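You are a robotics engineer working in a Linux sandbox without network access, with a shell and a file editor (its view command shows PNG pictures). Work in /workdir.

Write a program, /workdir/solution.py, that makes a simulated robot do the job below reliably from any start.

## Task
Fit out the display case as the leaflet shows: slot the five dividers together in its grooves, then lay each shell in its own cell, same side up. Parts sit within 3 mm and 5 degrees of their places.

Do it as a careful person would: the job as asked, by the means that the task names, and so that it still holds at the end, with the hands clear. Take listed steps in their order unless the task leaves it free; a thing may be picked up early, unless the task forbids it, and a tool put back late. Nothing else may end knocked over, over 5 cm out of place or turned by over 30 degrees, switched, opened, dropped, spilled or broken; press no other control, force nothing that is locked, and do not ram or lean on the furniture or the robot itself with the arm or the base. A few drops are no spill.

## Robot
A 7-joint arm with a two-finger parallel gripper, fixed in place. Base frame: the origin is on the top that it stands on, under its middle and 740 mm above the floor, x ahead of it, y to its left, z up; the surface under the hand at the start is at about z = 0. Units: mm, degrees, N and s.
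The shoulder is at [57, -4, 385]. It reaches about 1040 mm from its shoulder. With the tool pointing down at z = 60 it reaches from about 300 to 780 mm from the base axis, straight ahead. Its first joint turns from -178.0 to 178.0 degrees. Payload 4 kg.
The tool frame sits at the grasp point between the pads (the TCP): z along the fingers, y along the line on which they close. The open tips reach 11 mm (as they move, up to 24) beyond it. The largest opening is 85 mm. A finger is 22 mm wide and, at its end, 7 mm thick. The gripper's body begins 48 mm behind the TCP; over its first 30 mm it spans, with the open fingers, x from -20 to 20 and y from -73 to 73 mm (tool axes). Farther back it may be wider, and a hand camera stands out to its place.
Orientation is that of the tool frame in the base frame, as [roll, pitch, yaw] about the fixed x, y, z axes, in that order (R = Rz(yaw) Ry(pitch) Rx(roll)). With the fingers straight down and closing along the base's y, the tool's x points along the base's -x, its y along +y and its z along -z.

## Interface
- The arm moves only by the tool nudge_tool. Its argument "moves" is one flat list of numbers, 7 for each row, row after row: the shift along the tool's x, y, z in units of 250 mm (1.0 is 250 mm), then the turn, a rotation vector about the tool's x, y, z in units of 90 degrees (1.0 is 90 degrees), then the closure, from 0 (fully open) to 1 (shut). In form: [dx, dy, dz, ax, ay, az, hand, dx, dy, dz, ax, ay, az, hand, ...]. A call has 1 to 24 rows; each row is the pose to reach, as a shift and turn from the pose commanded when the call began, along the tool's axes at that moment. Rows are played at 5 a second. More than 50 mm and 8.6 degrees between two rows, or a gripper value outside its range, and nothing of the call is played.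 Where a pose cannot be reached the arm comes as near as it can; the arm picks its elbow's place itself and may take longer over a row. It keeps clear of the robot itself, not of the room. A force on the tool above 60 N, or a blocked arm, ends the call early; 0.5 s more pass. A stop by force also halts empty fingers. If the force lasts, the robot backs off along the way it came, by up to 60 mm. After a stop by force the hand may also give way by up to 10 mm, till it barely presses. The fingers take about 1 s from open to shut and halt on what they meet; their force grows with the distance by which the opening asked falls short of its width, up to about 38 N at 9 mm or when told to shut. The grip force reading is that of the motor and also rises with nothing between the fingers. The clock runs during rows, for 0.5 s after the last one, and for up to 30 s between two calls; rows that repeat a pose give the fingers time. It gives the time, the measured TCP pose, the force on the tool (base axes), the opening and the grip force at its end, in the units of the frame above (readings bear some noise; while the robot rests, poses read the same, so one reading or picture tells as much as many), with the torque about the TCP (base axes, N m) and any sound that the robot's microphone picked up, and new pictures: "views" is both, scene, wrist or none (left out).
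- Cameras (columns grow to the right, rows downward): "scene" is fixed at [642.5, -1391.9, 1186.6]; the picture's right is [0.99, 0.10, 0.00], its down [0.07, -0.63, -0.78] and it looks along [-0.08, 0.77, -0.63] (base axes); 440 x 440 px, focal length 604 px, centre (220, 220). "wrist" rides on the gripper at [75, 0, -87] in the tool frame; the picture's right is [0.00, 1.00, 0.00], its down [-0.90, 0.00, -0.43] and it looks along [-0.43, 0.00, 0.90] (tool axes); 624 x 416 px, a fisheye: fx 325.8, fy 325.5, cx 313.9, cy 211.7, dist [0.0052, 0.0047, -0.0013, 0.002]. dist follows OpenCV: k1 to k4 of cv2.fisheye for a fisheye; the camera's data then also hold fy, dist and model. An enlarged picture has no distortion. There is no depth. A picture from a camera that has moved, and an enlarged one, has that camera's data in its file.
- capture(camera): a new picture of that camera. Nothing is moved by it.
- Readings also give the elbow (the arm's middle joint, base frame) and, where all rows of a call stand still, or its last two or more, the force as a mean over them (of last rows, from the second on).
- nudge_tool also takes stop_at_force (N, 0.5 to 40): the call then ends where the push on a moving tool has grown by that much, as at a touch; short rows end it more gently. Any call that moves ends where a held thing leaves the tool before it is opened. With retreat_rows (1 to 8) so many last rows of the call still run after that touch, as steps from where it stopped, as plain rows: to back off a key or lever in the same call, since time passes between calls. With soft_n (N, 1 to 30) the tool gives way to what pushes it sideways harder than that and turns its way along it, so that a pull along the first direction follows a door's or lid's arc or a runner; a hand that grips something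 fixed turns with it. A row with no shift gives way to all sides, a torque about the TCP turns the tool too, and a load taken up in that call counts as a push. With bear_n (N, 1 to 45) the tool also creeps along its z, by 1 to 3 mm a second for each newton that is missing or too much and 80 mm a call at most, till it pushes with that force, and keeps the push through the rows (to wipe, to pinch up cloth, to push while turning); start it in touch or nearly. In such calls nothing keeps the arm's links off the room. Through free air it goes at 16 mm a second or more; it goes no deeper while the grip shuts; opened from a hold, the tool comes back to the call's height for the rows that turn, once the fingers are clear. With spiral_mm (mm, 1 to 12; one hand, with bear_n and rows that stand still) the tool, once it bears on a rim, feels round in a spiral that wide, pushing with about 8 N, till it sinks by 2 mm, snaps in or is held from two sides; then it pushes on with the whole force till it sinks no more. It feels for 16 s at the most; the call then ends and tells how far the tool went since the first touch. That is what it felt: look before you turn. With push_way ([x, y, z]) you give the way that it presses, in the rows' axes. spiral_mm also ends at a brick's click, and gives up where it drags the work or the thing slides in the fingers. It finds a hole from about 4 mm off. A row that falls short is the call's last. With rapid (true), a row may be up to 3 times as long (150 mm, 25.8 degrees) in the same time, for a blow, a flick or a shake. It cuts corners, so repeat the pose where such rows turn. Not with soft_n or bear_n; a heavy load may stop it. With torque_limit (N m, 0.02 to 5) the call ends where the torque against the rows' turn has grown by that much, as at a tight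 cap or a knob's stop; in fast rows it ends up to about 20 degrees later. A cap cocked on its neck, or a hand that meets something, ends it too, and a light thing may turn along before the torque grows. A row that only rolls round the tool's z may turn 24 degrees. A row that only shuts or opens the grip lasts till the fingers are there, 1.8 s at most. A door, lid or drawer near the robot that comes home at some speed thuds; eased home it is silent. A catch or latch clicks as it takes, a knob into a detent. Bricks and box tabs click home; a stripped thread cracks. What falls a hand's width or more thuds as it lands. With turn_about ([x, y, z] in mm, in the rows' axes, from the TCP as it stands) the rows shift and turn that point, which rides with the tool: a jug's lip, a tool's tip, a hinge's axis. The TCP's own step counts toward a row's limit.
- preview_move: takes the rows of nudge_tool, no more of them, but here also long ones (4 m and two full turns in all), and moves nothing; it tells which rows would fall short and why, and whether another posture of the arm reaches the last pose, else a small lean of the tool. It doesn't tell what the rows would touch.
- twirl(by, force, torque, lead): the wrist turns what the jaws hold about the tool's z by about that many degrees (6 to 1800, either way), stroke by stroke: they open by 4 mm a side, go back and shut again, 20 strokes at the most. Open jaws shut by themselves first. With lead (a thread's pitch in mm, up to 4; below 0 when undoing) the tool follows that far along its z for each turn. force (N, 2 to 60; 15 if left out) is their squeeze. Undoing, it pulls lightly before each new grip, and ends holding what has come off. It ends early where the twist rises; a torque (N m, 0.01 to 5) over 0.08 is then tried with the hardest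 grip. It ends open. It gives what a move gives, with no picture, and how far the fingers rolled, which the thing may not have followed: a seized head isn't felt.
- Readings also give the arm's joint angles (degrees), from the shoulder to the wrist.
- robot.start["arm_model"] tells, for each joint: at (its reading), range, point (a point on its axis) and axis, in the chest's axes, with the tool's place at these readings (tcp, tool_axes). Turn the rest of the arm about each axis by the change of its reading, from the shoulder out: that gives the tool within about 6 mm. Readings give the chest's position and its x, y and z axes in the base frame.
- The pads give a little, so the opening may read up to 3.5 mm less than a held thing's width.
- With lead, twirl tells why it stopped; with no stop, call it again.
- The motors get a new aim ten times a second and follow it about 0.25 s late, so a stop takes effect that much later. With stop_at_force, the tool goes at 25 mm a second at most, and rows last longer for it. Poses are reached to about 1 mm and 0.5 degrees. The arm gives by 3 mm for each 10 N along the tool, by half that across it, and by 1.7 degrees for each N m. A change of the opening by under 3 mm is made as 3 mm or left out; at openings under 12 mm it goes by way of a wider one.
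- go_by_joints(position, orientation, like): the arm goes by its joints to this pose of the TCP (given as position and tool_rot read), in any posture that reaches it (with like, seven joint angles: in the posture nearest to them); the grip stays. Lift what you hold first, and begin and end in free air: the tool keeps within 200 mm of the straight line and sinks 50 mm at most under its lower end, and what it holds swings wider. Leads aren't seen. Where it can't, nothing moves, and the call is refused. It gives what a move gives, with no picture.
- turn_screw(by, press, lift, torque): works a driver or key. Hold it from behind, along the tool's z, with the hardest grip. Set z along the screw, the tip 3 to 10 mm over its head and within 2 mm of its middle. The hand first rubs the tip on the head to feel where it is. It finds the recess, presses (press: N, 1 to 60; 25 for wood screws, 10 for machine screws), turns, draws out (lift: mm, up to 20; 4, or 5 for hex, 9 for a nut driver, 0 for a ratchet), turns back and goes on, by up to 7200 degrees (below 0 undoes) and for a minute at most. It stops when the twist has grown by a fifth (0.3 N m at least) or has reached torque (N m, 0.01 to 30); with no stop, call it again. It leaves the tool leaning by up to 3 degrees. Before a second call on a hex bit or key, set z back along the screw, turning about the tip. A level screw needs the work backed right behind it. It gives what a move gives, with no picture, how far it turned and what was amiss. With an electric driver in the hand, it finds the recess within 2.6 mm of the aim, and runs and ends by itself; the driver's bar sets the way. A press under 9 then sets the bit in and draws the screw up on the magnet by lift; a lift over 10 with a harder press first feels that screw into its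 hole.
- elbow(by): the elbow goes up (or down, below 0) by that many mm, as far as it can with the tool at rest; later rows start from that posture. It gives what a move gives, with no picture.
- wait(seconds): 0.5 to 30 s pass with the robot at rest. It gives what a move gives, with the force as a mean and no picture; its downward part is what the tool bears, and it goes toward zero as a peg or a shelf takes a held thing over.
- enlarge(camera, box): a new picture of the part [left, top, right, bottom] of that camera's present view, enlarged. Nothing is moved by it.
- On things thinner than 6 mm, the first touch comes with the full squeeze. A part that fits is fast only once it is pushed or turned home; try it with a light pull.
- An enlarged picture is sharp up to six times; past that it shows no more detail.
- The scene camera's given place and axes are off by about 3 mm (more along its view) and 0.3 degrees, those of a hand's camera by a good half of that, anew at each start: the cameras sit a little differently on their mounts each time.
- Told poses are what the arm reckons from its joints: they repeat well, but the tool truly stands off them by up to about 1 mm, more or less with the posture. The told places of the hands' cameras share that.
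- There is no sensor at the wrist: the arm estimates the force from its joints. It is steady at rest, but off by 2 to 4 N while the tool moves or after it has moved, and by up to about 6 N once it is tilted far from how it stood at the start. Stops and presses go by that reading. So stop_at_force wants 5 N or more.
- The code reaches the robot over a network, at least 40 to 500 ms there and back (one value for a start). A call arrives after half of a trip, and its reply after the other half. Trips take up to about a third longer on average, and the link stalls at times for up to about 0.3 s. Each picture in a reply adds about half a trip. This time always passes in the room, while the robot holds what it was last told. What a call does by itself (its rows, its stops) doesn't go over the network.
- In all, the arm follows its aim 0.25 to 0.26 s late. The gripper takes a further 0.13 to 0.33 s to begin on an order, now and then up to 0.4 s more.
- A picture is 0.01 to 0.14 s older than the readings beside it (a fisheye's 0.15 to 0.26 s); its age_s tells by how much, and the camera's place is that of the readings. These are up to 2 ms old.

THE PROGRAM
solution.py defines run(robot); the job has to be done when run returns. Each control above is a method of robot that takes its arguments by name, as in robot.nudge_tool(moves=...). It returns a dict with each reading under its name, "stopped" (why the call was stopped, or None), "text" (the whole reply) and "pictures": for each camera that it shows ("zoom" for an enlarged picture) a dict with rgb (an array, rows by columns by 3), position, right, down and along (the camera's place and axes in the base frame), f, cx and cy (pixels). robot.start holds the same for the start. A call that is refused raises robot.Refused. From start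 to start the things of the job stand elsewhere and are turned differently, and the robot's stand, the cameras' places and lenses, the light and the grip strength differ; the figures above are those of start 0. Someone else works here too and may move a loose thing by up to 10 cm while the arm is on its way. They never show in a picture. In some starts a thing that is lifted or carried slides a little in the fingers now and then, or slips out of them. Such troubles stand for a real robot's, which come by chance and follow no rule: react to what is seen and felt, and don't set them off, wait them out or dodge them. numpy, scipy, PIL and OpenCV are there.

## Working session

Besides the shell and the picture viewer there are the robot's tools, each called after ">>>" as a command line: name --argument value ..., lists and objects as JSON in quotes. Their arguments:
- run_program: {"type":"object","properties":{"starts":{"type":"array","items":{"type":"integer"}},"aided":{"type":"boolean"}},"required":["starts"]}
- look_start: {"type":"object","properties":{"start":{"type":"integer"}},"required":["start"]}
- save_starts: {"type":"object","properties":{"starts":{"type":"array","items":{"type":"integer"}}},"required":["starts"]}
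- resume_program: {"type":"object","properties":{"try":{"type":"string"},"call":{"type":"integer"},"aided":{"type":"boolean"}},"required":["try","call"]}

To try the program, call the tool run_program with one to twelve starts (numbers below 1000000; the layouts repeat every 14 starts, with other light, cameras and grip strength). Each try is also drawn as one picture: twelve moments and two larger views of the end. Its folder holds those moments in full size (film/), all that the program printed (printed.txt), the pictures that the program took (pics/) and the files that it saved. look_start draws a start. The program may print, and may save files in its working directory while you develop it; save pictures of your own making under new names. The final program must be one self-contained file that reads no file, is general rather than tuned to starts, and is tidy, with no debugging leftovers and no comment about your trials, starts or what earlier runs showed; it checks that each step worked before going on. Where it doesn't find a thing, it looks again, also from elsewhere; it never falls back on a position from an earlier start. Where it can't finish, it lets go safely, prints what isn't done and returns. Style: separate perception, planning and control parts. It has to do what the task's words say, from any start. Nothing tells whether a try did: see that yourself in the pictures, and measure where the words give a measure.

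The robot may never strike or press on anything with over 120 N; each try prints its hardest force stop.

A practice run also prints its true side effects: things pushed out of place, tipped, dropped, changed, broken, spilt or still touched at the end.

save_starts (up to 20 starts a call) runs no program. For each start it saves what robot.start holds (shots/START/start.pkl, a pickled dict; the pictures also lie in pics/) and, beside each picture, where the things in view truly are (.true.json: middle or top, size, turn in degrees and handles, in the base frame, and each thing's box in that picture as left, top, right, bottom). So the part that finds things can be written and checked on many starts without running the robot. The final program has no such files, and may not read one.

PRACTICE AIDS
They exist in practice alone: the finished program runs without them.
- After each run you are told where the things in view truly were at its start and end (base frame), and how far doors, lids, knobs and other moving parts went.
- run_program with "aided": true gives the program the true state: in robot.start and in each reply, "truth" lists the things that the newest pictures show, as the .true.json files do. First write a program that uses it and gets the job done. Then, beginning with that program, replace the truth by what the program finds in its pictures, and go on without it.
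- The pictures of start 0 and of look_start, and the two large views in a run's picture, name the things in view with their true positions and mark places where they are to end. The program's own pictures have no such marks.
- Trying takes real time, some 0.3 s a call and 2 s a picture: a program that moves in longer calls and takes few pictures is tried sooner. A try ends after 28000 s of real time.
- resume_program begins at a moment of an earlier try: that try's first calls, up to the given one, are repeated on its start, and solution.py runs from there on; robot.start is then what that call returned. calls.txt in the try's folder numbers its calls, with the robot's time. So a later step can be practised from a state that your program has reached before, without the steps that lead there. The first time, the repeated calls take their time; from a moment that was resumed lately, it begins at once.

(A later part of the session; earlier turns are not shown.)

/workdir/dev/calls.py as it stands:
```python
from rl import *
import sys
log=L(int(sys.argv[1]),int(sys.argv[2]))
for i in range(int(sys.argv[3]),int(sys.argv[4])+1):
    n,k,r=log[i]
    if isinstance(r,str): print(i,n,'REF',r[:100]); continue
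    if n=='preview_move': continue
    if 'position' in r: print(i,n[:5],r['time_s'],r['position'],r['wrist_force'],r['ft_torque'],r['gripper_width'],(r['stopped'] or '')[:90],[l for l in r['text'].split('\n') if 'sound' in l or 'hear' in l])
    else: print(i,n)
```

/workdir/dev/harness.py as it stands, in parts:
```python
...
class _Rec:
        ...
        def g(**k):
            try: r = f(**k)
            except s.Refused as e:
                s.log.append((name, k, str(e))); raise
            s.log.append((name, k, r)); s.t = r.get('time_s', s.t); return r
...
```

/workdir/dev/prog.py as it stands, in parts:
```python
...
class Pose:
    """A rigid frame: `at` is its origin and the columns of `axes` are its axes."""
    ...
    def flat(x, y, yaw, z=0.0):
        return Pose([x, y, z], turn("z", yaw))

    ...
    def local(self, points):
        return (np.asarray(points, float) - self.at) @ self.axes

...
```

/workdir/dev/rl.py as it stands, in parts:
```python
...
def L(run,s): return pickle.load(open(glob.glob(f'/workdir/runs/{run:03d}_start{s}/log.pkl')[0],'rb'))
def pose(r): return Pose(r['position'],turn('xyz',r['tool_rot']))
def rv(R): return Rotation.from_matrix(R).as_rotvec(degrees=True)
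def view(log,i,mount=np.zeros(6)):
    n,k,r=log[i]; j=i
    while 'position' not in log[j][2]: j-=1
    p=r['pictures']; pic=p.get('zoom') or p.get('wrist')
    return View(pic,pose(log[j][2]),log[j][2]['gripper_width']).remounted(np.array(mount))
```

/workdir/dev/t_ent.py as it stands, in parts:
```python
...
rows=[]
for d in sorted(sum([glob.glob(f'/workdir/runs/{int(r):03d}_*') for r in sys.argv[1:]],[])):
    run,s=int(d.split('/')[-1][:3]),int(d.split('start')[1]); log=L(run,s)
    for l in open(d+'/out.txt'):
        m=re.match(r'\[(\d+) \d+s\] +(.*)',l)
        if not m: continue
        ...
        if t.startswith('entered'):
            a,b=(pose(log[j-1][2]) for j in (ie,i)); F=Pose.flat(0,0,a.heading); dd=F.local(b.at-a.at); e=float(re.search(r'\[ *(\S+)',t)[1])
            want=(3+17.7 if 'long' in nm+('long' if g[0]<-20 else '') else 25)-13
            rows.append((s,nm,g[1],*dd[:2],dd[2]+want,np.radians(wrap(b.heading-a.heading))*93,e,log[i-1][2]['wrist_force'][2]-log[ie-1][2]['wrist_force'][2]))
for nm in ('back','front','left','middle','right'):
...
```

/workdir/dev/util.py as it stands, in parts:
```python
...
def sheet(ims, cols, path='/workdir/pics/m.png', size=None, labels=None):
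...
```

```bash
cd /workdir; grep -n "" runs/027_start414/out.txt | sed -n 1,110p | cut -c1-200
```

```text
1:[5 15s]    parked [-17.9  20.   -5.3  98.8   2.2  61.4  56.1]
2:[7 17s]    rack [-3.59 -1.45] -0.06 0.83
3:[7 17s] overview 0.78 0.52 (492.0, -73.0, -45.0) (238.0, 154.0, -28.1) (679.0, -256.0, -45.0) (-232.0, 182.0, 0.3)
4:[16 36s] mount [1.3, -2.73, 0.15, -1.38, 1.09, 3.36, -0.1, 0.08, 0.1, -0.09, 0.08, -0.13, 0.11, 0.1, 0.02, 0.04, -0.04, -0.06, -0.06, -0.12, 0.1] 0.93
5:[21 44s] DIVIDER back long divider (-35.0, 15.0) [10.  0.  0.]
6:[23 47s]    rack [ 3.13 -2.85] -0.11 0.95
7:[25 49s]    seen [0.  0.3 0. ] 1.0 [ 19.3  47.2 -19.  135.5   7.7   6.2 111. ]
8:[32 61s]    case [-0.3   0.35] 0.05 0.93
9:[32 61s]    held [-0.    0.54 -0.  ] 0.92 0.04855697229504585
10:[45 79s]    case [ 0.13 -0.17] -0.08 0.95
11:[45 79s]    held [-0.   -0.39  0.  ] 0.97 0.10757303982973099
12:[45 79s]    error 0.04 0.22 0.03
13:[48 82s]    case [ 0.4  -0.01] 0.03 0.93
14:[48 82s]    held [0.   0.04 0.  ] 1.0 0.33507978171110153
15:[48 82s]    entered [ 0.34  0.04 -0.  ] [-0.7 -0.7  1.5]
16:[49 85s]   STOP stopped in row 5: the force on the tool changed by as much as was asked; the commanded pose now lies on the ro [492.  -34.3  41. ] [492.  -33.7  36.1] [-21.9  58.5 -18.5  95.2  11.5
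17:[49 85s]    DOWN -0.1 [0.42 0.53 0.12] [-1.1 -1.   0.8] [-21.9  58.5 -18.5  95.2  11.5  41.  136. ]
18:[52 88s]    seated 1.0 [0.   0.49 0.05]
19:[57 94s] DIVIDER front long divider (-25.0, 25.0) [45.  0.  0.]
20:[59 97s]    rack [ 0.37 -0.14] -0.11 0.95
21:[61 100s]    seen [-0.   0.3  0. ] 1.0 [ -2.6  51.7 -20.2 139.6  -2.9   9.7 142. ]
22:[68 112s]    case [-0.52 -0.12] 0.09 0.92
23:[68 112s]    held [-0.    0.65  0.  ] 0.86 -0.4259600341320038
24:[77 124s]    case [0.39 0.09] -0.09 0.92
25:[77 124s]    held [ 0.   -0.32  0.  ] 0.98 0.6249072551727295
26:[77 124s]    error 0.07 0.4 0.51
27:[84 133s]    case [-0.12 -0.  ] 0.02 0.92
28:[84 133s]    held [ 0.   -0.05  0.  ] 0.98 -0.18808119371533394
29:[84 133s]    error 0.08 0.03 0.08
30:[87 136s]    case [-0.11  0.19] 0.01 0.93
31:[87 136s]    held [ 0.   -0.03  0.  ] 1.0 -0.11198151111602783
32:[87 136s]    entered [-0.11 -0.03 -0.  ] [-1.3 -1.2  0.7]
33:[88 138s]   STOP stopped in row 5: the force on the tool changed by as much as was asked; the commanded pose now lies on the ro [459.  -87.2  41.1] [459.5 -87.2  36.1] [-26.9  61.1 -11.4  89.4  -0.
34:[88 138s]    DOWN 0.0 [0.05 0.4  0.05] [-1.9 -1.4  1.6] [-26.9  61.1 -11.4  89.4  -0.5  52.7 154.9]
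35:[91 142s]    seated 1.0 [0.   0.29 0.02]
36:[96 148s] DIVIDER left short divider (-5.0, 12.0) [0. 0. 0.]
37:[98 151s]    rack [0.03 0.18] 0.07 0.88
38:[100 153s]    seen [0.  0.3 0. ] 0.99 [ 24.1  46.1 -14.5 128.4  -0.7  11.8 117.5]
39:[108 173s]    case [-0.1 -0.4] -0.01 0.89
40:[108 173s]    held [0.   0.05 0.  ] 0.97 -0.9983871028525755
41:[117 185s]    case [0.08 0.2 ] -0.05 0.8
42:[117 185s]    held [ 0.   -0.12 -0.  ] 1.0 0.19911492615938187
43:[117 185s]    error 0.1 0.16 0.15
44:[120 188s]    case [-0.1 -0. ] -0.06 0.74
45:[120 188s]    held [0.   0.12 0.  ] 1.0 -0.37013424932956696
46:[120 188s]    entered [-0.37  0.12 -0.  ] [-1.6  0.6  1.3]
47:[121 190s]    DOWN -1.8 [0.29 0.18 0.01] [-4.   1.  16.4] [ 38.1  69.2  58.6 110.4 -64.1  51.7 -80.7]
48:[124 195s]    seated 1.0 [0.   0.78 0.21]
49:[129 203s] DIVIDER middle short divider (-5.0, 20.0) [0. 0. 0.]
50:[131 206s]    rack [-0.18  0.22] 0.02 0.97
51:[133 208s]    seen [ 0.  -0.3  0. ] 1.0 [  37.7   48.6   24.5  136.4  -70.4   34.8 -156. ]
52:[140 222s]    case [ 0.36 -0.06] 0.12 0.92
53:[140 222s]    held [ 0.   -0.11  0.  ] 0.97 1.243801613803953
54:[152 238s]    case [-0.4  -0.22] 0.04 0.92
55:[152 238s]    held [0.   0.05 0.  ] 0.97 -0.08158773928880692
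56:[152 238s]    error 0.15 0.29 0.05
57:[153 240s]   STOP stopped in row 3: the force on the tool changed by as much as was asked; the commanded pose now lies on the ro [493.5 -73.   55.9] [492.8 -73.6  54.1] [  18.1   59.5   29.8   94.3
58:[155 241s]    case [-0.06  0.07] -0.08 0.92
59:[155 241s]    held [0.   0.24 0.  ] 1.0 -1.3851793557405472
60:[155 241s]    entered [-1.39  0.24 -0.  ] [1.8 2.4 1.3]
61:[156 243s] middle short divider: it didn't go into its grooves
62:[162 261s]    parked [-19.2  19.7  -6.2  99.2   2.4  61.   57.2]
63:[166 268s]    case [ 0.24 -0.12] 0.18 0.88
64:[167 270s]   resync [ 1.8 -1.3  6. ]
65:[168 272s]   STOP stopped in row 7: the force on the tool changed by as much as was asked; the commanded pose now lies on the ro [ 362.8 -209.8   37.1] [ 362.6 -209.2   27.1] [-48.6  58.5 -17.9 100
66:[169 273s]    rested [-0.7 -0.   4.2] [ 0.4 -2.2  2.6]
67:[173 279s]   resync [-0.1  1.6 -1.6]
68:[176 282s] DIVIDER middle short divider (-5.0, 12.0) [0. 0. 0.]
69:[180 286s]    seen [-0.  -1.7  0. ] 0.37 [-46.1  50.8 -13.9 110.   16.5  33.3 156.5]
70:[181 289s] middle short divider: it doesn't stand where it did
71:[188 298s]    rack [-4.63  0.45] -0.2 0.53
72:[188 298s] overview 0.78 0.9 (491.0, -75.0, -44.8) (237.0, 150.0, -28.2) (675.0, -256.0, -45.0) (-232.0, 182.0, -0.3)
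73:[192 309s]    bar [ 359. -208.   22.] (array([ 404., -152.,   15.]), -45)
74:[201 317s]    stray [ -1.5 -10.4  32.6   0.5   0.3  23.1] [7.0, 11.5, 14.4] 3510
75:[201 317s] STRAY [ 395.1 -158.2   47.6] -44.5 [-0.    0.39  0.92]
76:[204 333s]    parked [-16.6  19.7  -2.9  99.    1.3  61.5  58.5]
77:[207 336s]    stray grip [0. 9. 9.] 29.2
78:[211 348s]    stray gripped 5.1 [-0.3  0.7  2.3] [0.  0.3 0.6]
79:[212 349s]   STOP stopped in row 4: the held thing left the tool; the commanded pose is now the measured one [ 395.1 -158.1   97.9] [ 395.2 -158.3   97.7] [-14.9  40.8  14.5 121.6 -27.   20.9   7.1
80:[212 349s] middle short divider: the arm stopped on its way
81:[220 360s]    rack [-4.75  0.49] -0.26 0.54
82:[220 360s] overview 0.78 0.95 (491.0, -75.0, -44.8) (237.0, 151.0, -28.3) (676.0, -257.0, -45.0) (-236.0, 184.0, -0.3)
83:[223 365s]    bar [ 395. -158.   86.] (array([ 356., -148.,   15.]), 48)
84:[232 372s]    stray [-29.9  -3.2  24.2  -2.4 -11.9 -11.1] [16.9, 9.9, 10.6] 3870
85:[232 372s] STRAY [ 338.8 -171.9   39.2] 45.6 [ 0.21 -0.19  0.96]
86:[236 378s]    stray grip [ 0. -4. 11.] 25.1
87:[239 385s]   STOP stopped in row 4: the force on the tool changed by as much as was asked; the commanded pose now lies on the ro [ 335.6 -175.7   83.8] [ 335.6 -175.1   60.8] [-55.9  43.4 -16.1 130
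88:[240 386s]   STOP stopped in row 3: the force on the tool changed by as much as was asked; the commanded pose now lies on the ro [ 335.8 -175.6   82.2] [ 335.6 -175.1   60.8] [-55.9  43.7 -16.1 130
89:[241 389s]   STOP stopped in row 6: the force on the tool changed by as much as was asked; the commanded pose now lies on the ro [ 335.5 -175.1   69.9] [ 335.6 -175.1   60.8] [-55.8  46.  -16.  130
90:[242 390s]   STOP stopped in row 3: the force on the tool changed by as much as was asked; the commanded pose now lies on the ro [ 335.  -174.5   68.7] [ 335.6 -175.1   60.8] [-55.8  46.2 -16.  130
91:[244 393s]    stray gripped 0.0 [-0.1  0.7 -1.3] [-0.2  0.3  9.7]
92:[246 396s] middle short divider: the fingers missed it
93:[253 404s]    rack [-4.72  0.96] -0.21 0.61
94:[253 404s] overview 0.76 0.9 (491.0, -75.0, -44.8) (237.0, 151.0, -28.2) (676.0, -257.0, -45.0) (-234.0, 182.0, -0.0)
95:[256 409s]    bar [ 337. -174.  121.] (array([ 366., -164.,   15.]), 60)
96:[265 417s]    stray [-29.7   1.2  21.2  -0.  -11.7 -31.6] [22.6, 14.7, 9.7] 3690
97:[265 417s] STRAY [ 350.  -188.7   36.2] 60.0 [ 0.2  -0.51  0.83]
98:[269 423s]    stray grip [  0. -12.   8.] 31.8
99:[273 435s]   STOP stopped in row 7: the force on the tool changed by as much as was asked; the commanded pose now lies on the ro [ 347.5 -192.5   68.5] [ 347.7 -192.6   57.7] [-17.6  51.   37.6 125
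100:[274 436s]   STOP stopped in row 3: the force on the tool changed by as much as was asked; the commanded pose now lies on the ro [ 347.6 -192.4   68. ] [ 347.7 -192.6   57.7] [-17.7  51.   37.5 12
101:[276 439s] middle short divider: the fingers met something on their way down
102:[283 451s]    rack [-4.79  0.19] -0.18 0.59
103:[283 451s] overview 0.76 0.89 (491.0, -75.0, -44.8) (236.0, 151.0, -28.2) (675.0, -256.0, -45.0) (-234.0, 182.0, -0.3)
104:[287 462s]    bar [ 344. -187.   45.] (array([ 359., -185.,   15.]), 63)
105:[296 469s]    stray [-17.6   0.6  19.5   0.4 -11.6 -32. ] [23.1, 16.8, 8.8] 3870
106:[296 469s] STRAY [ 350.3 -200.3   34.5] 63.4 [ 0.2  -0.52  0.83]
107:[299 485s]    parked [-16.9  19.6  -3.   99.4   0.9  61.   58.7]
108:[302 488s]    stray grip [ -0. -12.   8.] 31.9
109:[306 499s]   STOP stopped in row 3: the force on the tool changed by as much as was asked; the commanded pose now lies on the ro [ 349.  -204.6   81.8] [ 348.3 -204.3   56. ] [-29.2  45.1  22.2 12
110:[307 501s]   STOP stopped in row 3: the force on the tool changed by as much as was asked; the commanded pose now lies on the ro [ 348.7 -204.5   81.6] [ 348.3 -204.3   56. ] [-29.5  45.   21.8 12
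```

```bash
cd /workdir; grep -n "" runs/027_start411/out.txt | sed -n 1,130p | cut -c1-200 | grep -A45 "middle short" | head -80; cat dev/fits.py dev/rl.py dev/harness.py; ls /workdir /workdir/tries 2>/dev/null | head -40
```

```text
58:[145 204s] DIVIDER middle short divider (-5.0, 20.0) [0. 0. 0.]
59:[147 207s]    rack [0.14 0.81] 0.01 0.97
60:[149 209s]    seen [ 0.  -0.8  0. ] 1.0 [  0.   50.3 -23.8 138.3  -0.6   2.3 115.1]
61:[157 227s]    case [-0.21 -0.44] 0.09 0.93
62:[157 227s]    held [-0.    0.51  0.  ] 1.0 -0.24735762854106724
63:[165 236s]    case [0.46 0.26] -0.05 0.59
64:[165 236s]    held [ 0.   -0.03  0.  ] 0.89 -0.16676170378923416
65:[165 236s]    error 0.14 0.29 0.04
66:[168 238s]    case [ 0.08 -0.08] 0.01 0.59
67:[168 238s]    held [0.   0.03 0.  ] 1.0 0.790662620216608
68:[168 238s]    entered [0.79 0.03 0.  ] [-0.6  2.2  5.6]
69:[169 240s]    DOWN -1.0 [0.59 0.05 0.38] [-1.5  1.9 16.2] [ 35.3  73.2  59.3  98.4 -51.4  58.3 -96.7]
70:[172 244s]    seated 0.94 [0.   0.7  0.67]
71:[175 256s]    parked [-17.9  16.4  -5.8 104.    1.7  59.8  53.2]
72:[179 262s] DIVIDER right short divider (70.0, 30.0) [30.  0.  0.]
73:[181 264s]    rack [-0.27 -0.8 ] 0.14 0.83
74:[183 266s]    seen [ 0.  -0.1  0. ] 0.97 [-31.8  53.7 -22.7 131.4   4.3  22.8 141.1]
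75:[192 279s]    case [ 0.17 -0.71] -0.04 0.85
76:[194 282s]   STOP stopped in row 6: the force on the tool changed by as much as was asked; the commanded pose now lies on the ro [ 384.9 -245.1   36.6] [ 384.9 -245.4   30.4] [-49.6  66.8 -17.4  79
77:[195 283s]    rested [-0.   0.3  0.2] [ 0.4 -1.6  0.4]
78:[202 291s] DIVIDER right short divider (-5.0, 12.0) [0. 0. 0.]
79:[206 295s]    seen [-0.  -0.1  0. ] 1.0 [-45.6  48.8 -12.6 117.4  15.8  27.2 153.6]
80:[214 312s]    case [-0.76  0.62] 0.06 0.84
81:[214 312s]    held [-0.    0.19  0.  ] 0.91 0.4297998994588852
82:[218 316s]    case [-0.17  0.19] -0.08 0.84
83:[218 316s]    held [0.   0.02 0.  ] 0.94 0.7337066065520048
84:[218 316s]    error 0.77 0.29 0.16
85:[223 322s]    case [-0.29 -0.  ] -0.05 0.76
86:[223 322s]    held [ 0.    0.19 -0.  ] 0.94 -0.13462241739034653
87:[223 322s]    error 0.18 0.05 0.19
88:[226 324s]    case [ 0.09 -0.07] 0.04 0.8
89:[226 324s]    held [ 0.   -0.15  0.  ] 1.0 -0.0125961322337389
90:[226 324s]    entered [-0.01 -0.15  0.  ] [-0.7  2.4  3.5]
91:[227 326s]    DOWN -1.0 [0.7  0.6  0.11] [-1.4  2.1 15.1] [ 25.3  70.9  57.5  96.6 -57.1  55.4 -85.9]
92:[230 330s]    seated 0.97 [0.   1.01 0.34]
93:[233 341s]    parked [-17.5  16.3  -5.5 104.3   1.6  59.6  53.5]
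94:[236 344s]    case [ 1.2  -0.24] 0.01 0.93
95:[239 350s]   STOP stopped in row 8: the force on the tool changed by as much as was asked; the commanded pose now lies on the ro [449.3   4.7  54.1] [449.3   5.   48.4] [  0.1  47.7  -0.6 117.9   2
96:[239 350s]    pressed [ 0.  -0.3 -0.8] [ 0.7 -0.1  1.7]
97:[242 355s]   STOP stopped in row 8: the force on the tool changed by as much as was asked; the commanded pose now lies on the ro [404.3 -35.8  54.1] [403.9 -35.8  48.4] [ -6.7  46.4  -0.8 126.    5
98:[242 355s]    pressed [ 0.4  0.  -0.8] [ 0.6 -1.7  1.2]
99:[245 360s]   STOP stopped in row 7: the force on the tool changed by as much as was asked; the commanded pose now lies on the ro [445.  -81.3  61.4] [444.7 -81.2  48.4] [-14.   46.9  -2.7 117.2   7
100:[245 360s]    pressed [ 0.3 -0.1  6.5] [ 0.4 -0.2  0.4]
101:[246 362s]   STOP stopped in row 7: the force on the tool changed by as much as was asked; the commanded pose now lies on the ro [444.6 -81.6  61.1] [444.7 -81.2  40.9] [-14.7  46.9  -3.2 117.3   
102:[246 362s]    pressed [-0.1 -0.4  6.2] [-0.3  0.2  2.5]
103:[249 366s]   STOP stopped in row 5: the force on the tool changed by as much as was asked; the commanded pose now lies on the ro [490.6 -40.4  67.6] [490.1 -40.4  48.4] [ -7.7  47.9  -3.1 109.6   
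from rl import *
from util import sheet
import re
def mount_of(run,s):
    t=open(f'/workdir/runs/{run:03d}_start{s}/out.txt').read()
    return np.array(eval(re.findall(r'mount (\[.*\])',t)[-1]))[3:9]
def felt_of(log):
    i=[i for i,(n,k,r) in enumerate(log) if n=='capture' and k['camera']=='wrist'][0]; v=view(log,i)
    pts,c,val=v.plan(Pose([*v.camera.at[:2],0]),(300,300),6); return felt_tones(tones(c),val)
NAME={s.name:s for s in SHELLS}
def fits(run,s):
    log=L(run,s); M=mount_of(run,s); out=[]
    for l in open(f'/workdir/runs/{run:03d}_start{s}/out.txt'):
        m=re.match(r'\[(\d+) \d+s\]\s+fit (\w+ \w+) \[(.*)\] (\S+) (\S+) (\S+)',l)
        if m:
            sh=NAME[m[2]]; xy=np.array(m[3].split(),float)
            out.append((int(m[1]),sh,view(log,int(m[1]),M),Pose.flat(*xy,float(m[4]),sh.level),float(m[5]),float(m[6])))
    return out,felt_of(log)
def cut(v,sh,f,draw=True):
    im=v.plan(f,(27,27),.2)[1].copy()
    if draw:
        for p in sh.outline[0][::3]: cv2.circle(im,(int(round(p[0]*5+135)),int(round(p[1]*5+135))),0,(0,255,255),1)
    return im[::-1]
if __name__=='__main__':
    ims=[];lab=[]
    F,_=fits(19,302)
    for i,sh,v,f,sc,sup in F:
        if i>585 and not(613<i<620): ims.append(cut(v,sh,f)); lab.append(f'{i} {sup}')
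    for s in (301,302):
        F,_=fits(19,s)
        for i,sh,v,f,sc,sup in [x for x in F if 'peri' in x[1].name][:4]: ims.append(cut(v,sh,f)*1.6); lab.append(f'{s} {i} {sup} {f.yaw:.1f}')
    sheet(ims,5,labels=lab)
from prog import *
import pickle,glob
np.set_printoptions(suppress=True,linewidth=200)
def L(run,s): return pickle.load(open(glob.glob(f'/workdir/runs/{run:03d}_start{s}/log.pkl')[0],'rb'))
def pose(r): return Pose(r['position'],turn('xyz',r['tool_rot']))
def rv(R): return Rotation.from_matrix(R).as_rotvec(degrees=True)
def view(log,i,mount=np.zeros(6)):
    n,k,r=log[i]; j=i
    while 'position' not in log[j][2]: j-=1
    p=r['pictures']; pic=p.get('zoom') or p.get('wrist')
    return View(pic,pose(log[j][2]),log[j][2]['gripper_width']).remounted(np.array(mount))


import pickle, sys, traceback
_run = run
class _Rec:
    def __init__(s, robot):
        s._r = robot; s.start = robot.start; s.Refused = robot.Refused; s.log = [('start', {}, robot.start)]; s.t = 0
    def __getattr__(s, name):
        f = getattr(s._r, name)
        def g(**k):
            try: r = f(**k)
            except s.Refused as e:
                s.log.append((name, k, str(e))); raise
            s.log.append((name, k, r)); s.t = r.get('time_s', s.t); return r
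        return g
class _Out:
    def __init__(s, rec): s.f = open('out.txt', 'w'); s.rec = rec; s.new = True
    def write(s, t):
        if s.new: s.f.write(f'[{len(s.rec.log)-1} {s.rec.t:.0f}s] ')
        s.f.write(t); s.new = t.endswith('\n'); s.f.flush()
    def flush(s): pass
def run(robot):
    rec = _Rec(robot); old = sys.stdout; sys.stdout = _Out(rec); np.set_printoptions(suppress=True, linewidth=200)
    try: _run(rec)
    except Exception: print(traceback.format_exc())
    finally:
        sys.stdout = old; pickle.dump(rec.log, open('log.pkl', 'wb'))
    print(''.join(open('out.txt').readlines()[-2:])[-300:])
/workdir:
dev
pics
runs
shots
solution.py
src
start0
```

```bash
cd /workdir/dev; python3 calls.py 27 414 140 158; echo; python3 calls.py 27 411 160 172; echo; python3 calls.py 27 414 114 123; python3 t_ent.py 24 27 23 | head -12
```

```text
140 capture
141 nudge 223.6 [492.3, -74.2, 80.9] [-0.7, -0.1, 0.6] [0.01, -0.08, -0.13] 4.9  []
142 nudge 225.0 [492.2, -74.1, 66.4] [-0.2, -0.2, 1.4] [0.1, -0.1, -0.14] 4.9  []
143 nudge 226.5 [492.2, -74.3, 66.1] [-0.3, -0.1, 0.7] [-0.07, 0.01, -0.09] 4.9  []
144 nudge 227.9 [492.2, -74.1, 66.1] [-0.3, 0.2, 0.0] [-0.19, 0.0, 0.02] 4.9  []
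145 nudge 229.3 [492.3, -74.0, 66.0] [-0.4, 0.2, 0.1] [-0.19, -0.01, -0.21] 4.9  []
146 nudge 230.8 [492.3, -74.4, 65.9] [-0.5, 0.0, 0.0] [-0.15, 0.02, -0.11] 4.9  []
147 nudge 232.3 [492.4, -73.9, 65.6] [-0.3, 0.4, 0.6] [-0.22, -0.06, -0.05] 4.9  []
148 nudge 233.7 [492.5, -74.4, 65.5] [-0.6, 0.4, 0.5] [-0.15, -0.01, -0.06] 4.9  []
149 nudge 235.1 [492.8, -74.2, 66.5] [-0.4, 1.2, 0.7] [-0.33, -0.16, -0.04] 4.9  []
150 nudge 236.5 [492.4, -74.6, 66.1] [-0.5, 0.3, 1.2] [-0.18, -0.3, -0.02] 4.9  []
151 nudge 238.0 [492.5, -74.0, 66.0] [-0.2, 0.5, 1.0] [-0.2, 0.01, -0.05] 4.9  []
152 capture
153 nudge 240.4 [493.5, -73.0, 55.9] [-0.2, 0.6, 2.1] [-0.17, 0.02, -0.05] 4.9 stopped in row 3: the force on the tool changed by as much as was asked; the commanded pos []
154 nudge 241.4 [493.4, -73.0, 56.0] [1.8, 2.4, 1.3] [-0.18, 0.0, -0.06] 4.9  []
155 capture
156 nudge 243.4 [492.9, -74.3, 76.2] [-0.8, 0.0, -0.8] [-0.1, -0.05, -0.18] 4.9  []
157 nudge 244.7 [492.4, -74.0, 110.1] [-0.3, -0.2, -0.3] [-0.22, -0.06, -0.03] 4.9  []
158 elbow 246.4 [492.7, -73.9, 109.8] [-0.2, 0.3, -0.1] [-0.25, 0.0, -0.15] 4.9  []

160 nudge 230.8 [470.7, -58.2, 66.2] [0.2, 0.7, 0.3] [0.1, -0.21, 0.05] 5.2  []
161 nudge 232.1 [469.9, -57.5, 66.3] [-0.4, 0.6, -0.1] [0.02, -0.19, 0.04] 5.2  []
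162 nudge 233.3 [469.9, -57.6, 66.2] [-0.3, 0.6, 0.1] [0.02, -0.28, -0.07] 5.2  []
163 nudge 234.6 [469.9, -57.7, 66.1] [-0.2, -0.2, 0.3] [0.03, -0.15, 0.02] 5.2  []
164 nudge 235.9 [470.4, -57.9, 66.1] [-0.5, 0.2, -0.4] [0.07, -0.12, 0.16] 5.2  []
165 capture
166 nudge 237.5 [470.6, -58.4, 56.4] [-0.7, 2.2, 5.7] [-0.07, -0.18, 0.1] 5.2  []
167 nudge 238.3 [470.6, -58.4, 56.4] [-0.6, 2.2, 5.6] [-0.07, -0.18, 0.11] 5.2  []
168 capture
169 nudge 240.5 [470.6, -58.3, 40.5] [-1.5, 1.9, 16.2] [0.04, 0.15, -0.12] 5.2  []
170 nudge 242.6 [470.4, -58.6, 40.4] [-0.3, -0.1, -0.5] [-0.09, 0.01, -0.15] 14.8  []
171 nudge 244.3 [470.4, -58.0, 114.3] [-0.3, 0.6, -0.9] [-0.13, -0.09, 0.16] 14.8  []
172 capture

114 nudge 182.0 [447.6, -32.3, 65.7] [-0.9, 0.0, 0.2] [-0.14, -0.08, -0.07] 4.9  []
115 nudge 183.5 [448.3, -31.7, 65.6] [-1.1, 0.1, -1.0] [-0.18, -0.15, 0.08] 4.9  []
116 nudge 184.9 [448.2, -32.0, 65.4] [-1.0, -0.1, -1.0] [-0.21, -0.12, 0.02] 4.9  []
117 capture
118 nudge 186.9 [448.2, -31.8, 54.5] [-1.5, 0.3, 1.6] [-0.28, -0.27, -0.03] 4.9  []
119 nudge 187.9 [448.2, -31.8, 54.5] [-1.6, 0.6, 1.3] [-0.27, -0.29, -0.02] 4.9  []
120 capture
121 nudge 190.5 [448.7, -31.6, 38.9] [-4.0, 1.0, 16.4] [-0.41, -0.23, -0.01] 4.9  []
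122 nudge 192.7 [448.7, -31.5, 38.7] [-1.2, -0.7, 0.5] [-0.23, -0.38, 0.06] 14.9  []
123 nudge 194.6 [447.7, -31.9, 113.2] [-0.2, 0.7, 0.4] [-0.32, -0.19, -0.2] 14.9  []
back 15.0 22 mean [ 0.05 -0.    0.18 -0.   -0.01  0.53] sd [0.25 0.25 0.25 0.01 0.3  1.35]
front 15.0 17 mean [ 0.07  0.08  0.19 -0.01  0.01  0.11] sd [0.22 0.16 0.25 0.04 0.34 1.11]
front 25.0 2 mean [ 0.2  -0.01  0.2   0.   -0.24  0.4 ] sd [0.08 0.29 0.3  0.   0.13 0.1 ]
left 12.0 19 mean [ 0.39 -0.05  0.82 -0.   -0.14  3.02] sd [0.23 0.28 0.36 0.09 0.22 1.64]
middle 12.0 8 mean [ 0.44 -0.25  1.1  -0.02 -0.04  2.55] sd [0.39 0.27 0.46 0.09 0.22 1.39]
middle 20.0 11 mean [ 0.33 -0.14  1.05 -0.01 -0.17  2.73] sd [0.42 0.25 0.7  0.1  0.53 1.83]
right 12.0 14 mean [ 0.43 -0.21  1.09  0.    0.07  2.59] sd [0.26 0.2  0.75 0.09 0.15 1.42]
along across height ends entered force
(301, 'back', 15.0) [ 0.3 -0.1  0.2  0.   0.4  3.4]
(303, 'left', 12.0) [ 0.36 -0.06  0.4   0.16 -0.32  3.6 ]
(303, 'middle', 12.0) [ 1.18 -0.78  1.3  -0.   -0.2   2.8 ]
(401, 'back', 15.0) [ 0.08 -0.21  0.4   0.   -0.7   1.5 ]
```

```bash
cd /workdir/dev; cat > z1.py <<'E'
from fits import *
ims=[];lab=[]
for s,ii in ((414,(152,155)),(411,(165,168))):
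    log=L(27,s)
    for i in ii:
        ims.append(view(log,i).rgb); lab.append(f'{s} {i}')
sheet(ims,2,size=900,labels=lab)
E
python3 z1.py
```

```text
(no output)
```

View /workdir/pics/m.png

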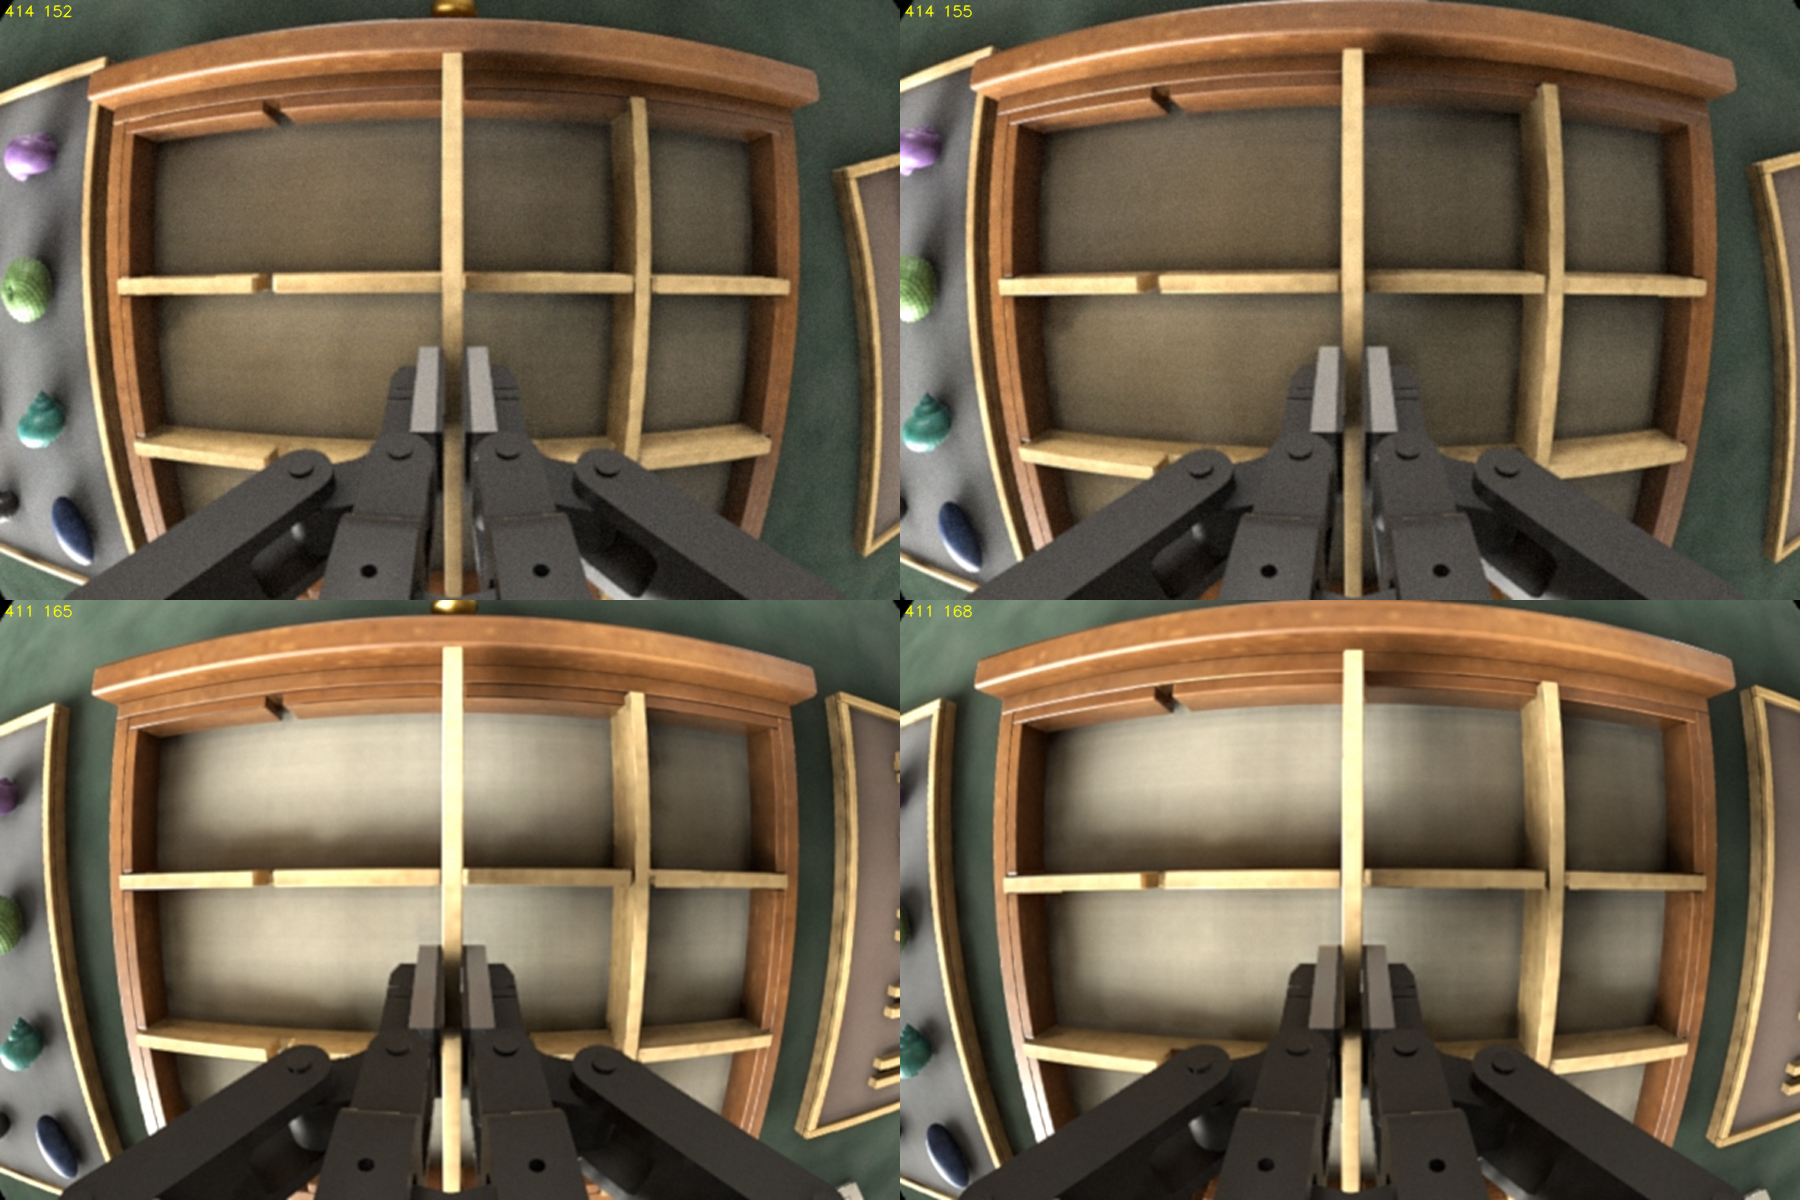

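```bash
cd /workdir/dev; cat > z2.py <<'E'
from fits import *
import glob,sys
rows=[]
for d in sorted(sum([glob.glob(f'/workdir/runs/{int(r):03d}_*') for r in sys.argv[1:]],[])):
    run,s=int(d.split('/')[-1][:3]),int(d.split('start')[1]); log=L(run,s)
    for l in open(d+'/out.txt'):
        m=re.match(r'\[(\d+) \d+s\] +(.*)',l)
        if not m: continue
        i,t=int(m[1]),m[2]
        if t.startswith('DIVIDER'): nm=t.split()[1]; g=eval(re.search(r'\(.*?\)',t)[0])
        if t.startswith('error'): ie=i; err=t.split()[1:]
        if t.startswith('entered'):
            a,b=(pose(log[j-1][2]) for j in (ie,i)); F=Pose.flat(0,0,a.heading); dd=F.local(b.at-a.at); e=float(re.search(r'\[ *(\S+)',t)[1])
            want=(3+17.7 if g[0]<-20 else 25)-13
            r=F.local(rv(b.axes@a.axes.T)); T=F.local(np.subtract(log[i-1][2]['ft_torque'],log[ie-1][2]['ft_torque'])); Fo=F.local(np.subtract(log[i-1][2]['wrist_force'],log[ie-1][2]['wrist_force']))
            last=[run,s,nm,g[1],[*dd[:2],dd[2]+want,e,*r,*T,*Fo]]; ib=i
        if t.startswith('DOWN'):
            c=pose(log[i][2]); last[4]+= [*F.local(c.at-a.at)[:2],*F.local(rv(c.axes@a.axes.T)),*F.local(np.subtract(log[i][2]['ft_torque'],log[ie-1][2]['ft_torque'])),log[i][2]['wrist_force'][2],float(t.split()[1])]
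            rows.append(last)
        if "didn't go" in t and len(last[4])<15: last[4]+=[np.nan]*10; rows.append(last)
print('along across height entered | rot xyz | torque | force || down: along across rot torque fz h')
for nms in (('back','front'),('left',),('middle',),('right',)):
    R=np.array([r[4] for r in rows if r[2] in nms]); print(nms,len(R)); print(np.nanmean(R,0).round(2)); print(np.nanstd(R,0).round(2))
for r in rows:
    if r[2]=='middle' or (r[2] in('left','right') and (r[4][2]>1.6 or abs(r[4][3])>.5)): print(r[:4],' '.join(f'{x:5.2f}' for x in r[4]))
E
python3 z2.py 23 24 27
```

```text
along across height entered | rot xyz | torque | force || down: along across rot torque fz h
('back', 'front') 41
[ 0.07  0.03  0.19 -0.01  0.   -0.01 -0.   -0.03  0.02  0.07  0.19  0.22  0.35  0.01  0.09 -0.02 -0.02  0.01  0.03 -0.02  0.04  0.86  0.02]
[0.23 0.23 0.25 0.31 0.03 0.03 0.02 0.13 0.15 0.1  0.86 0.95 1.24 0.36 0.32 0.06 0.07 0.04 0.14 0.18 0.1  1.54 0.45]
('left',) 19
[ 0.39 -0.05  0.82 -0.14 -0.   -0.01 -0.   -0.04 -0.08  0.05 -0.29  0.41  3.02  0.38  0.03  0.04  0.05 -0.01  0.01  0.11 -0.01  9.63  0.53]
[0.23 0.28 0.36 0.22 0.03 0.1  0.06 0.17 0.15 0.13 0.87 0.77 1.64 0.41 0.24 0.1  0.11 0.07 0.21 0.17 0.11 8.47 2.89]
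('middle',) 19
[ 0.38 -0.19  1.07 -0.11 -0.02 -0.02 -0.01 -0.03  0.01  0.05  0.25  0.37  2.65  0.18 -0.16  0.05  0.08 -0.07  0.07  0.1   0.03 14.99  0.56]
[0.41 0.26 0.61 0.43 0.04 0.14 0.06 0.16 0.14 0.11 1.18 0.8  1.66 0.27 0.37 0.07 0.1  0.05 0.16 0.17 0.12 7.8  2.89]
('right',) 14
[ 0.43 -0.21  1.09  0.07  0.   -0.01  0.    0.05  0.03  0.06  0.45  0.14  2.59  0.27 -0.37  0.03  0.07 -0.04  0.16  0.17  0.04 15.42  0.18]
[0.26 0.2  0.75 0.15 0.06 0.1  0.06 0.13 0.17 0.1  0.83 1.26 1.42 0.4  0.21 0.07 0.09 0.04 0.21 0.18 0.13 6.64 1.35]
[23, 303, 'middle', 12.0]  1.18 -0.78  1.30 -0.20 -0.00 -0.40 -0.00 -0.10  0.16  0.05  1.14  1.13  2.80 -0.03 -0.64 -0.00 -0.00 -0.10  0.15  0.38  0.02  0.30 12.10
[24, 401, 'middle', 20.0]  0.57 -0.12  0.80 -0.48 -0.09 -0.00  0.03 -0.20  0.16  0.00 -0.64  0.19  2.50  0.77  0.24  0.00 -0.00 -0.10 -0.04  0.32  0.18 18.10 -0.40
[24, 402, 'middle', 20.0] -0.07  0.08  1.60  0.05  0.00  0.10  0.00  0.05 -0.29 -0.16 -2.01 -0.43  3.80  0.45  0.39  0.09  0.20 -0.03  0.30 -0.04 -0.17 19.50 -0.30
[24, 402, 'right', 12.0]  0.40 -0.31  1.90 -0.10  0.00  0.00  0.00 -0.12  0.26  0.20  0.25  2.61  3.40 -0.04 -0.56  0.00  0.20 -0.00 -0.05  0.70  0.05 18.00 -0.10
[24, 403, 'middle', 20.0]  0.56 -0.03  0.70 -0.16  0.00 -0.10 -0.00 -0.18 -0.12  0.15  0.34  1.12  3.20  0.47 -0.52  0.09  0.10 -0.03  0.06  0.20  0.05 16.50 -0.60
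[24, 404, 'left', 12.0]  0.43  0.41  1.40 -0.51  0.00  0.00  0.00 -0.13 -0.12  0.15  0.10  1.34  4.20 -0.64 -0.06 -0.00  0.10 -0.00  0.03  0.47  0.01 18.70 -0.30
[24, 404, 'middle', 12.0]  0.34 -0.36  0.80 -0.18  0.00  0.00  0.00  0.03  0.13  0.07  1.42  0.11  0.80 -0.01 -0.28  0.10 -0.00 -0.12 -0.14  0.26  0.18 18.10 -0.10
[24, 405, 'middle', 12.0]  0.70  0.03  1.90  0.08 -0.00  0.10  0.10  0.12  0.08  0.04  0.22 -0.49  2.80  0.31 -0.29  0.00 -0.10  0.00  0.29  0.31  0.08 18.80  0.10
[24, 406, 'middle', 20.0]  0.29 -0.42  1.20 -0.06  0.00  0.00  0.00  0.11 -0.23  0.13 -0.72  0.84  5.90  0.08 -0.78  0.00  0.00  0.00  0.04 -0.03  0.09 20.00  0.10
[24, 407, 'middle', 12.0]  0.19 -0.23  1.10  0.03 -0.00 -0.00 -0.10 -0.11 -0.09  0.13 -1.08  0.65  1.90 -0.17 -0.41  0.10  0.10 -0.12  0.07  0.06  0.05 19.10 -0.10
[24, 408, 'middle', 12.0]  0.20 -0.09  0.20 -0.26 -0.00 -0.00  0.00  0.12  0.03 -0.17  0.59  0.32  1.60  0.50  0.12  0.10  0.10 -0.02  0.06 -0.13 -0.09 19.20  0.30
[24, 409, 'middle', 20.0]  0.42 -0.42 -0.30 -0.31 -0.00 -0.10 -0.10 -0.15 -0.02 -0.01  1.34  1.34  0.60  0.28 -0.57  0.00  0.20 -0.10 -0.16 -0.01  0.03 18.80 -0.60
[24, 410, 'middle', 20.0] -0.21 -0.08  1.20  0.27 -0.00  0.00 -0.10 -0.02  0.22  0.34  1.04  0.40  2.40  0.29 -0.13  0.00  0.00  0.00  0.14 -0.02  0.05  0.20  1.90
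[24, 411, 'middle', 20.0]  0.37 -0.34  0.90 -0.08  0.00  0.00  0.00  0.06 -0.19  0.01 -1.61  1.06  2.60 -0.02  0.42  0.19  0.30 -0.07  0.34 -0.21 -0.13 16.60 -1.80
[24, 412, 'middle', 12.0]  0.38 -0.15  1.30  0.42 -0.10  0.10 -0.08 -0.02 -0.03  0.09  0.19 -0.13  4.30 -0.17  0.22  0.00  0.00 -0.10  0.11 -0.04  0.16 23.80  0.40
[27, 402, 'middle', 20.0]  0.09  0.35  0.40  0.15 -0.00  0.10  0.00 -0.42  0.04  0.08 -0.31  0.66  1.00  0.19 -0.37  0.09 -0.00 -0.03 -0.05  0.02  0.05 17.20 -0.40
[27, 404, 'middle', 20.0]  0.42 -0.15  0.80 -0.61  0.00  0.10 -0.00 -0.18 -0.07  0.14 -1.11  0.87  1.70 -0.06  0.35  0.09  0.10 -0.03 -0.26 -0.06  0.08  0.80  0.10
[27, 404, 'right', 12.0]  1.19 -0.52  3.00  0.08  0.10 -0.20  0.08 -0.01 -0.18  0.16  1.23  1.32  4.50  1.34 -0.38  0.10 -0.00 -0.02 -0.37  0.12 -0.02 -0.80  4.90
[27, 411, 'middle', 20.0] -0.19 -0.51  2.30  0.79 -0.09 -0.30 -0.07 -0.14  0.05 -0.05  1.26  1.56  6.00 -0.12 -0.43 -0.09  0.10 -0.17  0.16  0.22 -0.28 16.20 -1.00
[27, 411, 'right', 12.0]  0.37 -0.33  1.70 -0.01  0.10  0.10 -0.12  0.05  0.32 -0.03  0.96  1.96  3.80  0.52 -0.47 -0.10  0.10 -0.08 -0.05  0.36  0.00 15.10 -1.00
[27, 412, 'middle', 12.0]  0.72  0.11  1.30 -0.29  0.00  0.20 -0.00  0.15  0.16  0.18  0.91 -0.02  5.00  0.48 -0.16  0.10  0.20 -0.12  0.20  0.24  0.18 24.20  0.40
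[27, 413, 'middle', 12.0] -0.20 -0.50  0.90  0.05  0.00  0.00  0.00  0.26  0.13  0.03  1.00 -2.00  1.20  0.00  0.00  0.10  0.10 -0.02 -0.05  0.24  0.07  2.50  0.00
[27, 413, 'right', 12.0]  0.40 -0.30  1.70  0.30 -0.00  0.10  0.00  0.08 -0.09  0.13 -1.40 -1.10  2.60 -0.00 -0.30  0.10  0.10 -0.12  0.35  0.03  0.10 19.10 -0.20
[27, 414, 'middle', 20.0]  1.34  0.07  2.00 -1.39 -0.09 -0.10  0.13  0.01 -0.02 -0.01  2.76 -0.08  0.30   nan   nan   nan   nan   nan   nan   nan   nan   nan   nan
```

```bash
cd /workdir; ls runs/027_start402 runs/027_start402/pics | head -30; cat runs/027_start402/printed.txt | head -30; cat shots/0/pics/*wrist*.true.json | head -c 2500
```

```text
runs/027_start402:
calls.txt
film
film.png
log.pkl
out.txt
pics
printed.txt
solution.py

runs/027_start402/pics:
000_scene.json
000_scene.png
000_wrist.json
000_wrist.png
003_scene.json
003_scene.png
007_wrist.json
007_wrist.png
011_wrist.json
011_wrist.png
013_wrist.json
013_wrist.png
016_wrist.json
016_wrist.png
019_wrist.json
019_wrist.png
028_wrist.json
028_wrist.png
030_wrist.json
[721 1083s] SHELL teal turban [-0.1  0.3] -0.5
[722 1087s] done

{"time_s": 0.0, "things": [{"name": "display case", "centre": [472.0, -66.0, 20.0], "size": [271.0, 233.0, 40.0], "yaw": -46.0, "tilt": 0, "foot_top_z": [0.0, 40.0], "box": [132, -34, 398, 219]}, {"name": "long divider", "centre": [195.0, 161.0, 19.0], "size": [247.0, 5.0, 22.0], "yaw": -42.0, "tilt": 0, "foot_top_z": [8.0, 30.0], "box": [351, -163, 545, -7]}, {"name": "long divider", "centre": [249.0, 221.0, 19.0], "size": [247.0, 5.0, 22.0], "yaw": -42.0, "tilt": 0, "foot_top_z": [8.0, 30.0], "box": [386, -132, 578, 37]}, {"name": "short divider", "centre": [168.0, 131.0, 19.0], "size": [186.0, 5.0, 22.0], "yaw": -42.0, "tilt": 0, "foot_top_z": [8.0, 30.0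], "box": [347, -163, 492, -54]}, {"name": "short divider", "centre": [222.0, 191.0, 19.0], "size": [186.0, 5.0, 22.0], "yaw": -42.0, "tilt": 0, "foot_top_z": [8.0, 30.0], "box": [385, -135, 537, -7]}, {"name": "short divider", "centre": [275.0, 250.0, 19.0], "size": [186.0, 5.0, 22.0], "yaw": -42.0, "tilt": 0, "foot_top_z": [8.0, 30.0], "box": [423, -98, 570, 37]}, {"name": "scallop shell", "centre": [697.0, -236.0, 16.0], "size": [31.0, 32.0, 16.0], "yaw": 29.0, "tilt": 0, "foot_top_z": [8.0, 24.0], "box": [156, 234, 174, 252]}, {"name": "cockle shell", "centre": [655.0, -369.0, 19.0], "size": [29.0, 28.0, 22.0], "yaw": 44.0, "tilt": 0, "foot_top_z": [8.0, 30.0], "box": [85, 213, 101, 229]}, {"name": "mussel shell", "centre": [696.0, -147.0, 16.0], "size": [39.0, 21.0, 17.0], "yaw": 53.0, "tilt": 0, "foot_top_z": [8.0, 25.0], "box": [203, 235, 226, 253]}, {"name": "clam shell", "centre": [654.0, -280.0, 16.0], "size": [26.0, 34.0, 17.0], "yaw": 68.0, "tilt": 0, "foot_top_z": [8.0, 25.0], "box": [128, 210, 142, 230]}, {"name": "whelk shell", "centre": [786.0, -238.0, 18.0], "size": [39.0, 23.0, 20.0], "yaw": 27.0, "tilt": 0, "foot_top_z": [8.0, 28.0]}, {"name": "snail shell", "centre": [564.0, -279.0, 19.0], "size": [26.0, 28.0, 22.0], "yaw": 20.0, "tilt": 0, "foot_top_z": [8.0, 30.0], "box": [116, 159, 132, 176]}, {"name": "turret shell", "centre": [699.0, -325.0, 16.0], "size": [42.0, 18.0, 17.0], "yaw": 55.0, "tilt": 0, "foot_top_z": [8.0, 25.0], "box": [111, 236, 130, 252]}, {"name": "periwinkle shell", "centre": [741.0, -193.0, 18.0], "size": [23.0, 26.0, 20.0], "yaw": 40.0, "tilt": 0, "foot_top_z": [8.0, 28.0]}, {"name": "urchin shell", "centre": [608.0, -235.0, 18.0], "size": [29.0, 30.0, 20.0], "yaw": 31.0, "tilt": 0, "foot_top_z": [8.0, 28.0], "box": [143, 183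, 162, 202]}, {"name": "tiger cowri
```

```bash
cd /workdir; sed -n 148,158p runs/027_start414/calls.txt | cut -c1-150; cat dev/drop.py; cat dev/srep.sh dev/rep.sh
```

```text
148 233.7 s nudge_tool
149 235.1 s nudge_tool
150 236.5 s nudge_tool
151 238.0 s nudge_tool
152 238.4 s capture
153 240.4 s nudge_tool
154 241.4 s nudge_tool
155 241.8 s capture
156 243.4 s nudge_tool
157 244.7 s nudge_tool
158 246.4 s elbow

import zlib
SEED = 1
_rng = None; _armed = [None]; _done = set()
_insert0 = DividerFitter._insert
def _insert1(self):
    if self.divider not in _done:
        _done.add(self.divider); _armed[0] = _rng.random()
    return _insert0(self)
DividerFitter._insert = _insert1
_follow0 = Arm.follow
def _follow1(self, poses, **o):
    if _armed[0] is not None:
        r = int(_armed[0] * (len(poses) - 1)); _armed[0] = None
        if r > 18: _follow0(self, poses[:r - 10]); poses = poses[r - 10:]; r = 10
        part = (poses + [poses[-1]] * 4)[:r + 4]; rows = np.array(self._rows(part)).reshape(-1, 7); rows[r:, 6] = 0.8
        self.robot.nudge_tool(moves=rows.ravel().tolist(), views="none"); self.aim = part[-1]
        _follow0(self, [self.aim] * 3); print('DROP row', r, 'of', len(poses), self.pose.at)
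        return False
    return _follow0(self, poses, **o)
Arm.follow = _follow1
_find0 = Bench.find_stray
def _find1(self, divider, near):
    f = _find0(self, divider, near)
    for n, k, r in self.arm.robot.log[::-1]:
        if n == 'capture' and 'truth' in r:
            t = min((t for t in r['truth'] if 'divider' in t['name']), key=lambda t: np.linalg.norm(t['centre'] - (f * MIDDLE).at))
            print('TRUE', t['centre'], t['yaw'], t['tilt'], t['foot_top_z']); break
    return f
Bench.find_stray = _find1
def _run(robot):
    global _rng
    _rng = np.random.default_rng(SEED + zlib.crc32(robot.start['pictures']['scene']['rgb'].tobytes()))
    bench = Bench(Arm(robot)); bench.survey()
    for d in DIVIDERS:
        if not DividerFitter(bench, d).fit(): return print('not done', d.name)
    print('done', press_crossings(bench)); bench.arm.rise_to(300)
#!/bin/bash
for d in /workdir/runs/$(printf %03d $1)_start${2:-*}; do echo "== $(basename $d)"
grep -vE "\]    (case|held|error|entered|pressed|rack|seen|DOWN) |overview 0|mount|the force on the tool changed" $d/out.txt | sed -E 's/np.float64//g; s/array//g; s/ +/ /g; s/the commanded pose[^[]*//' | cut -c1-${W:-190} | uniq -f2 | head -${N:-40}; done
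#!/bin/bash
# short report of a run
for d in /workdir/runs/$(printf %03d $1)_start${2:-*}; do echo "== $(basename $d)"
grep -E "^\[[0-9]+ [0-9]+s\] ([a-z]+ [a-z ]+: |survey|giving|not done|done|Traceback|looking|overview failed)|STOP [^s]|STOP stopped in row [0-9]+: the force on the tool p|STOP stopped in row [0-9]+: [^t]|STOP stopped in row [0-9]+: the [^f]|Error|parked" $d/out.txt | cut -c1-170 | head -${N:-14}
grep SHELL $d/out.txt | sed -E 's/.*SHELL \w+ //' | awk '{n=$1; $1=""; a[n]=a[n] $0 ";"; if(!(n in o)){o[n]=++k; r[k]=n}} END{for(i=1;i<=k;i++) printf "%s%s ", substr(r[i],1,4), a[r[i]]; print ""}' | sed -E 's/\[ ?//g; s/ ?\]//g; s/ +/ /g' | cut -c1-900
done
```

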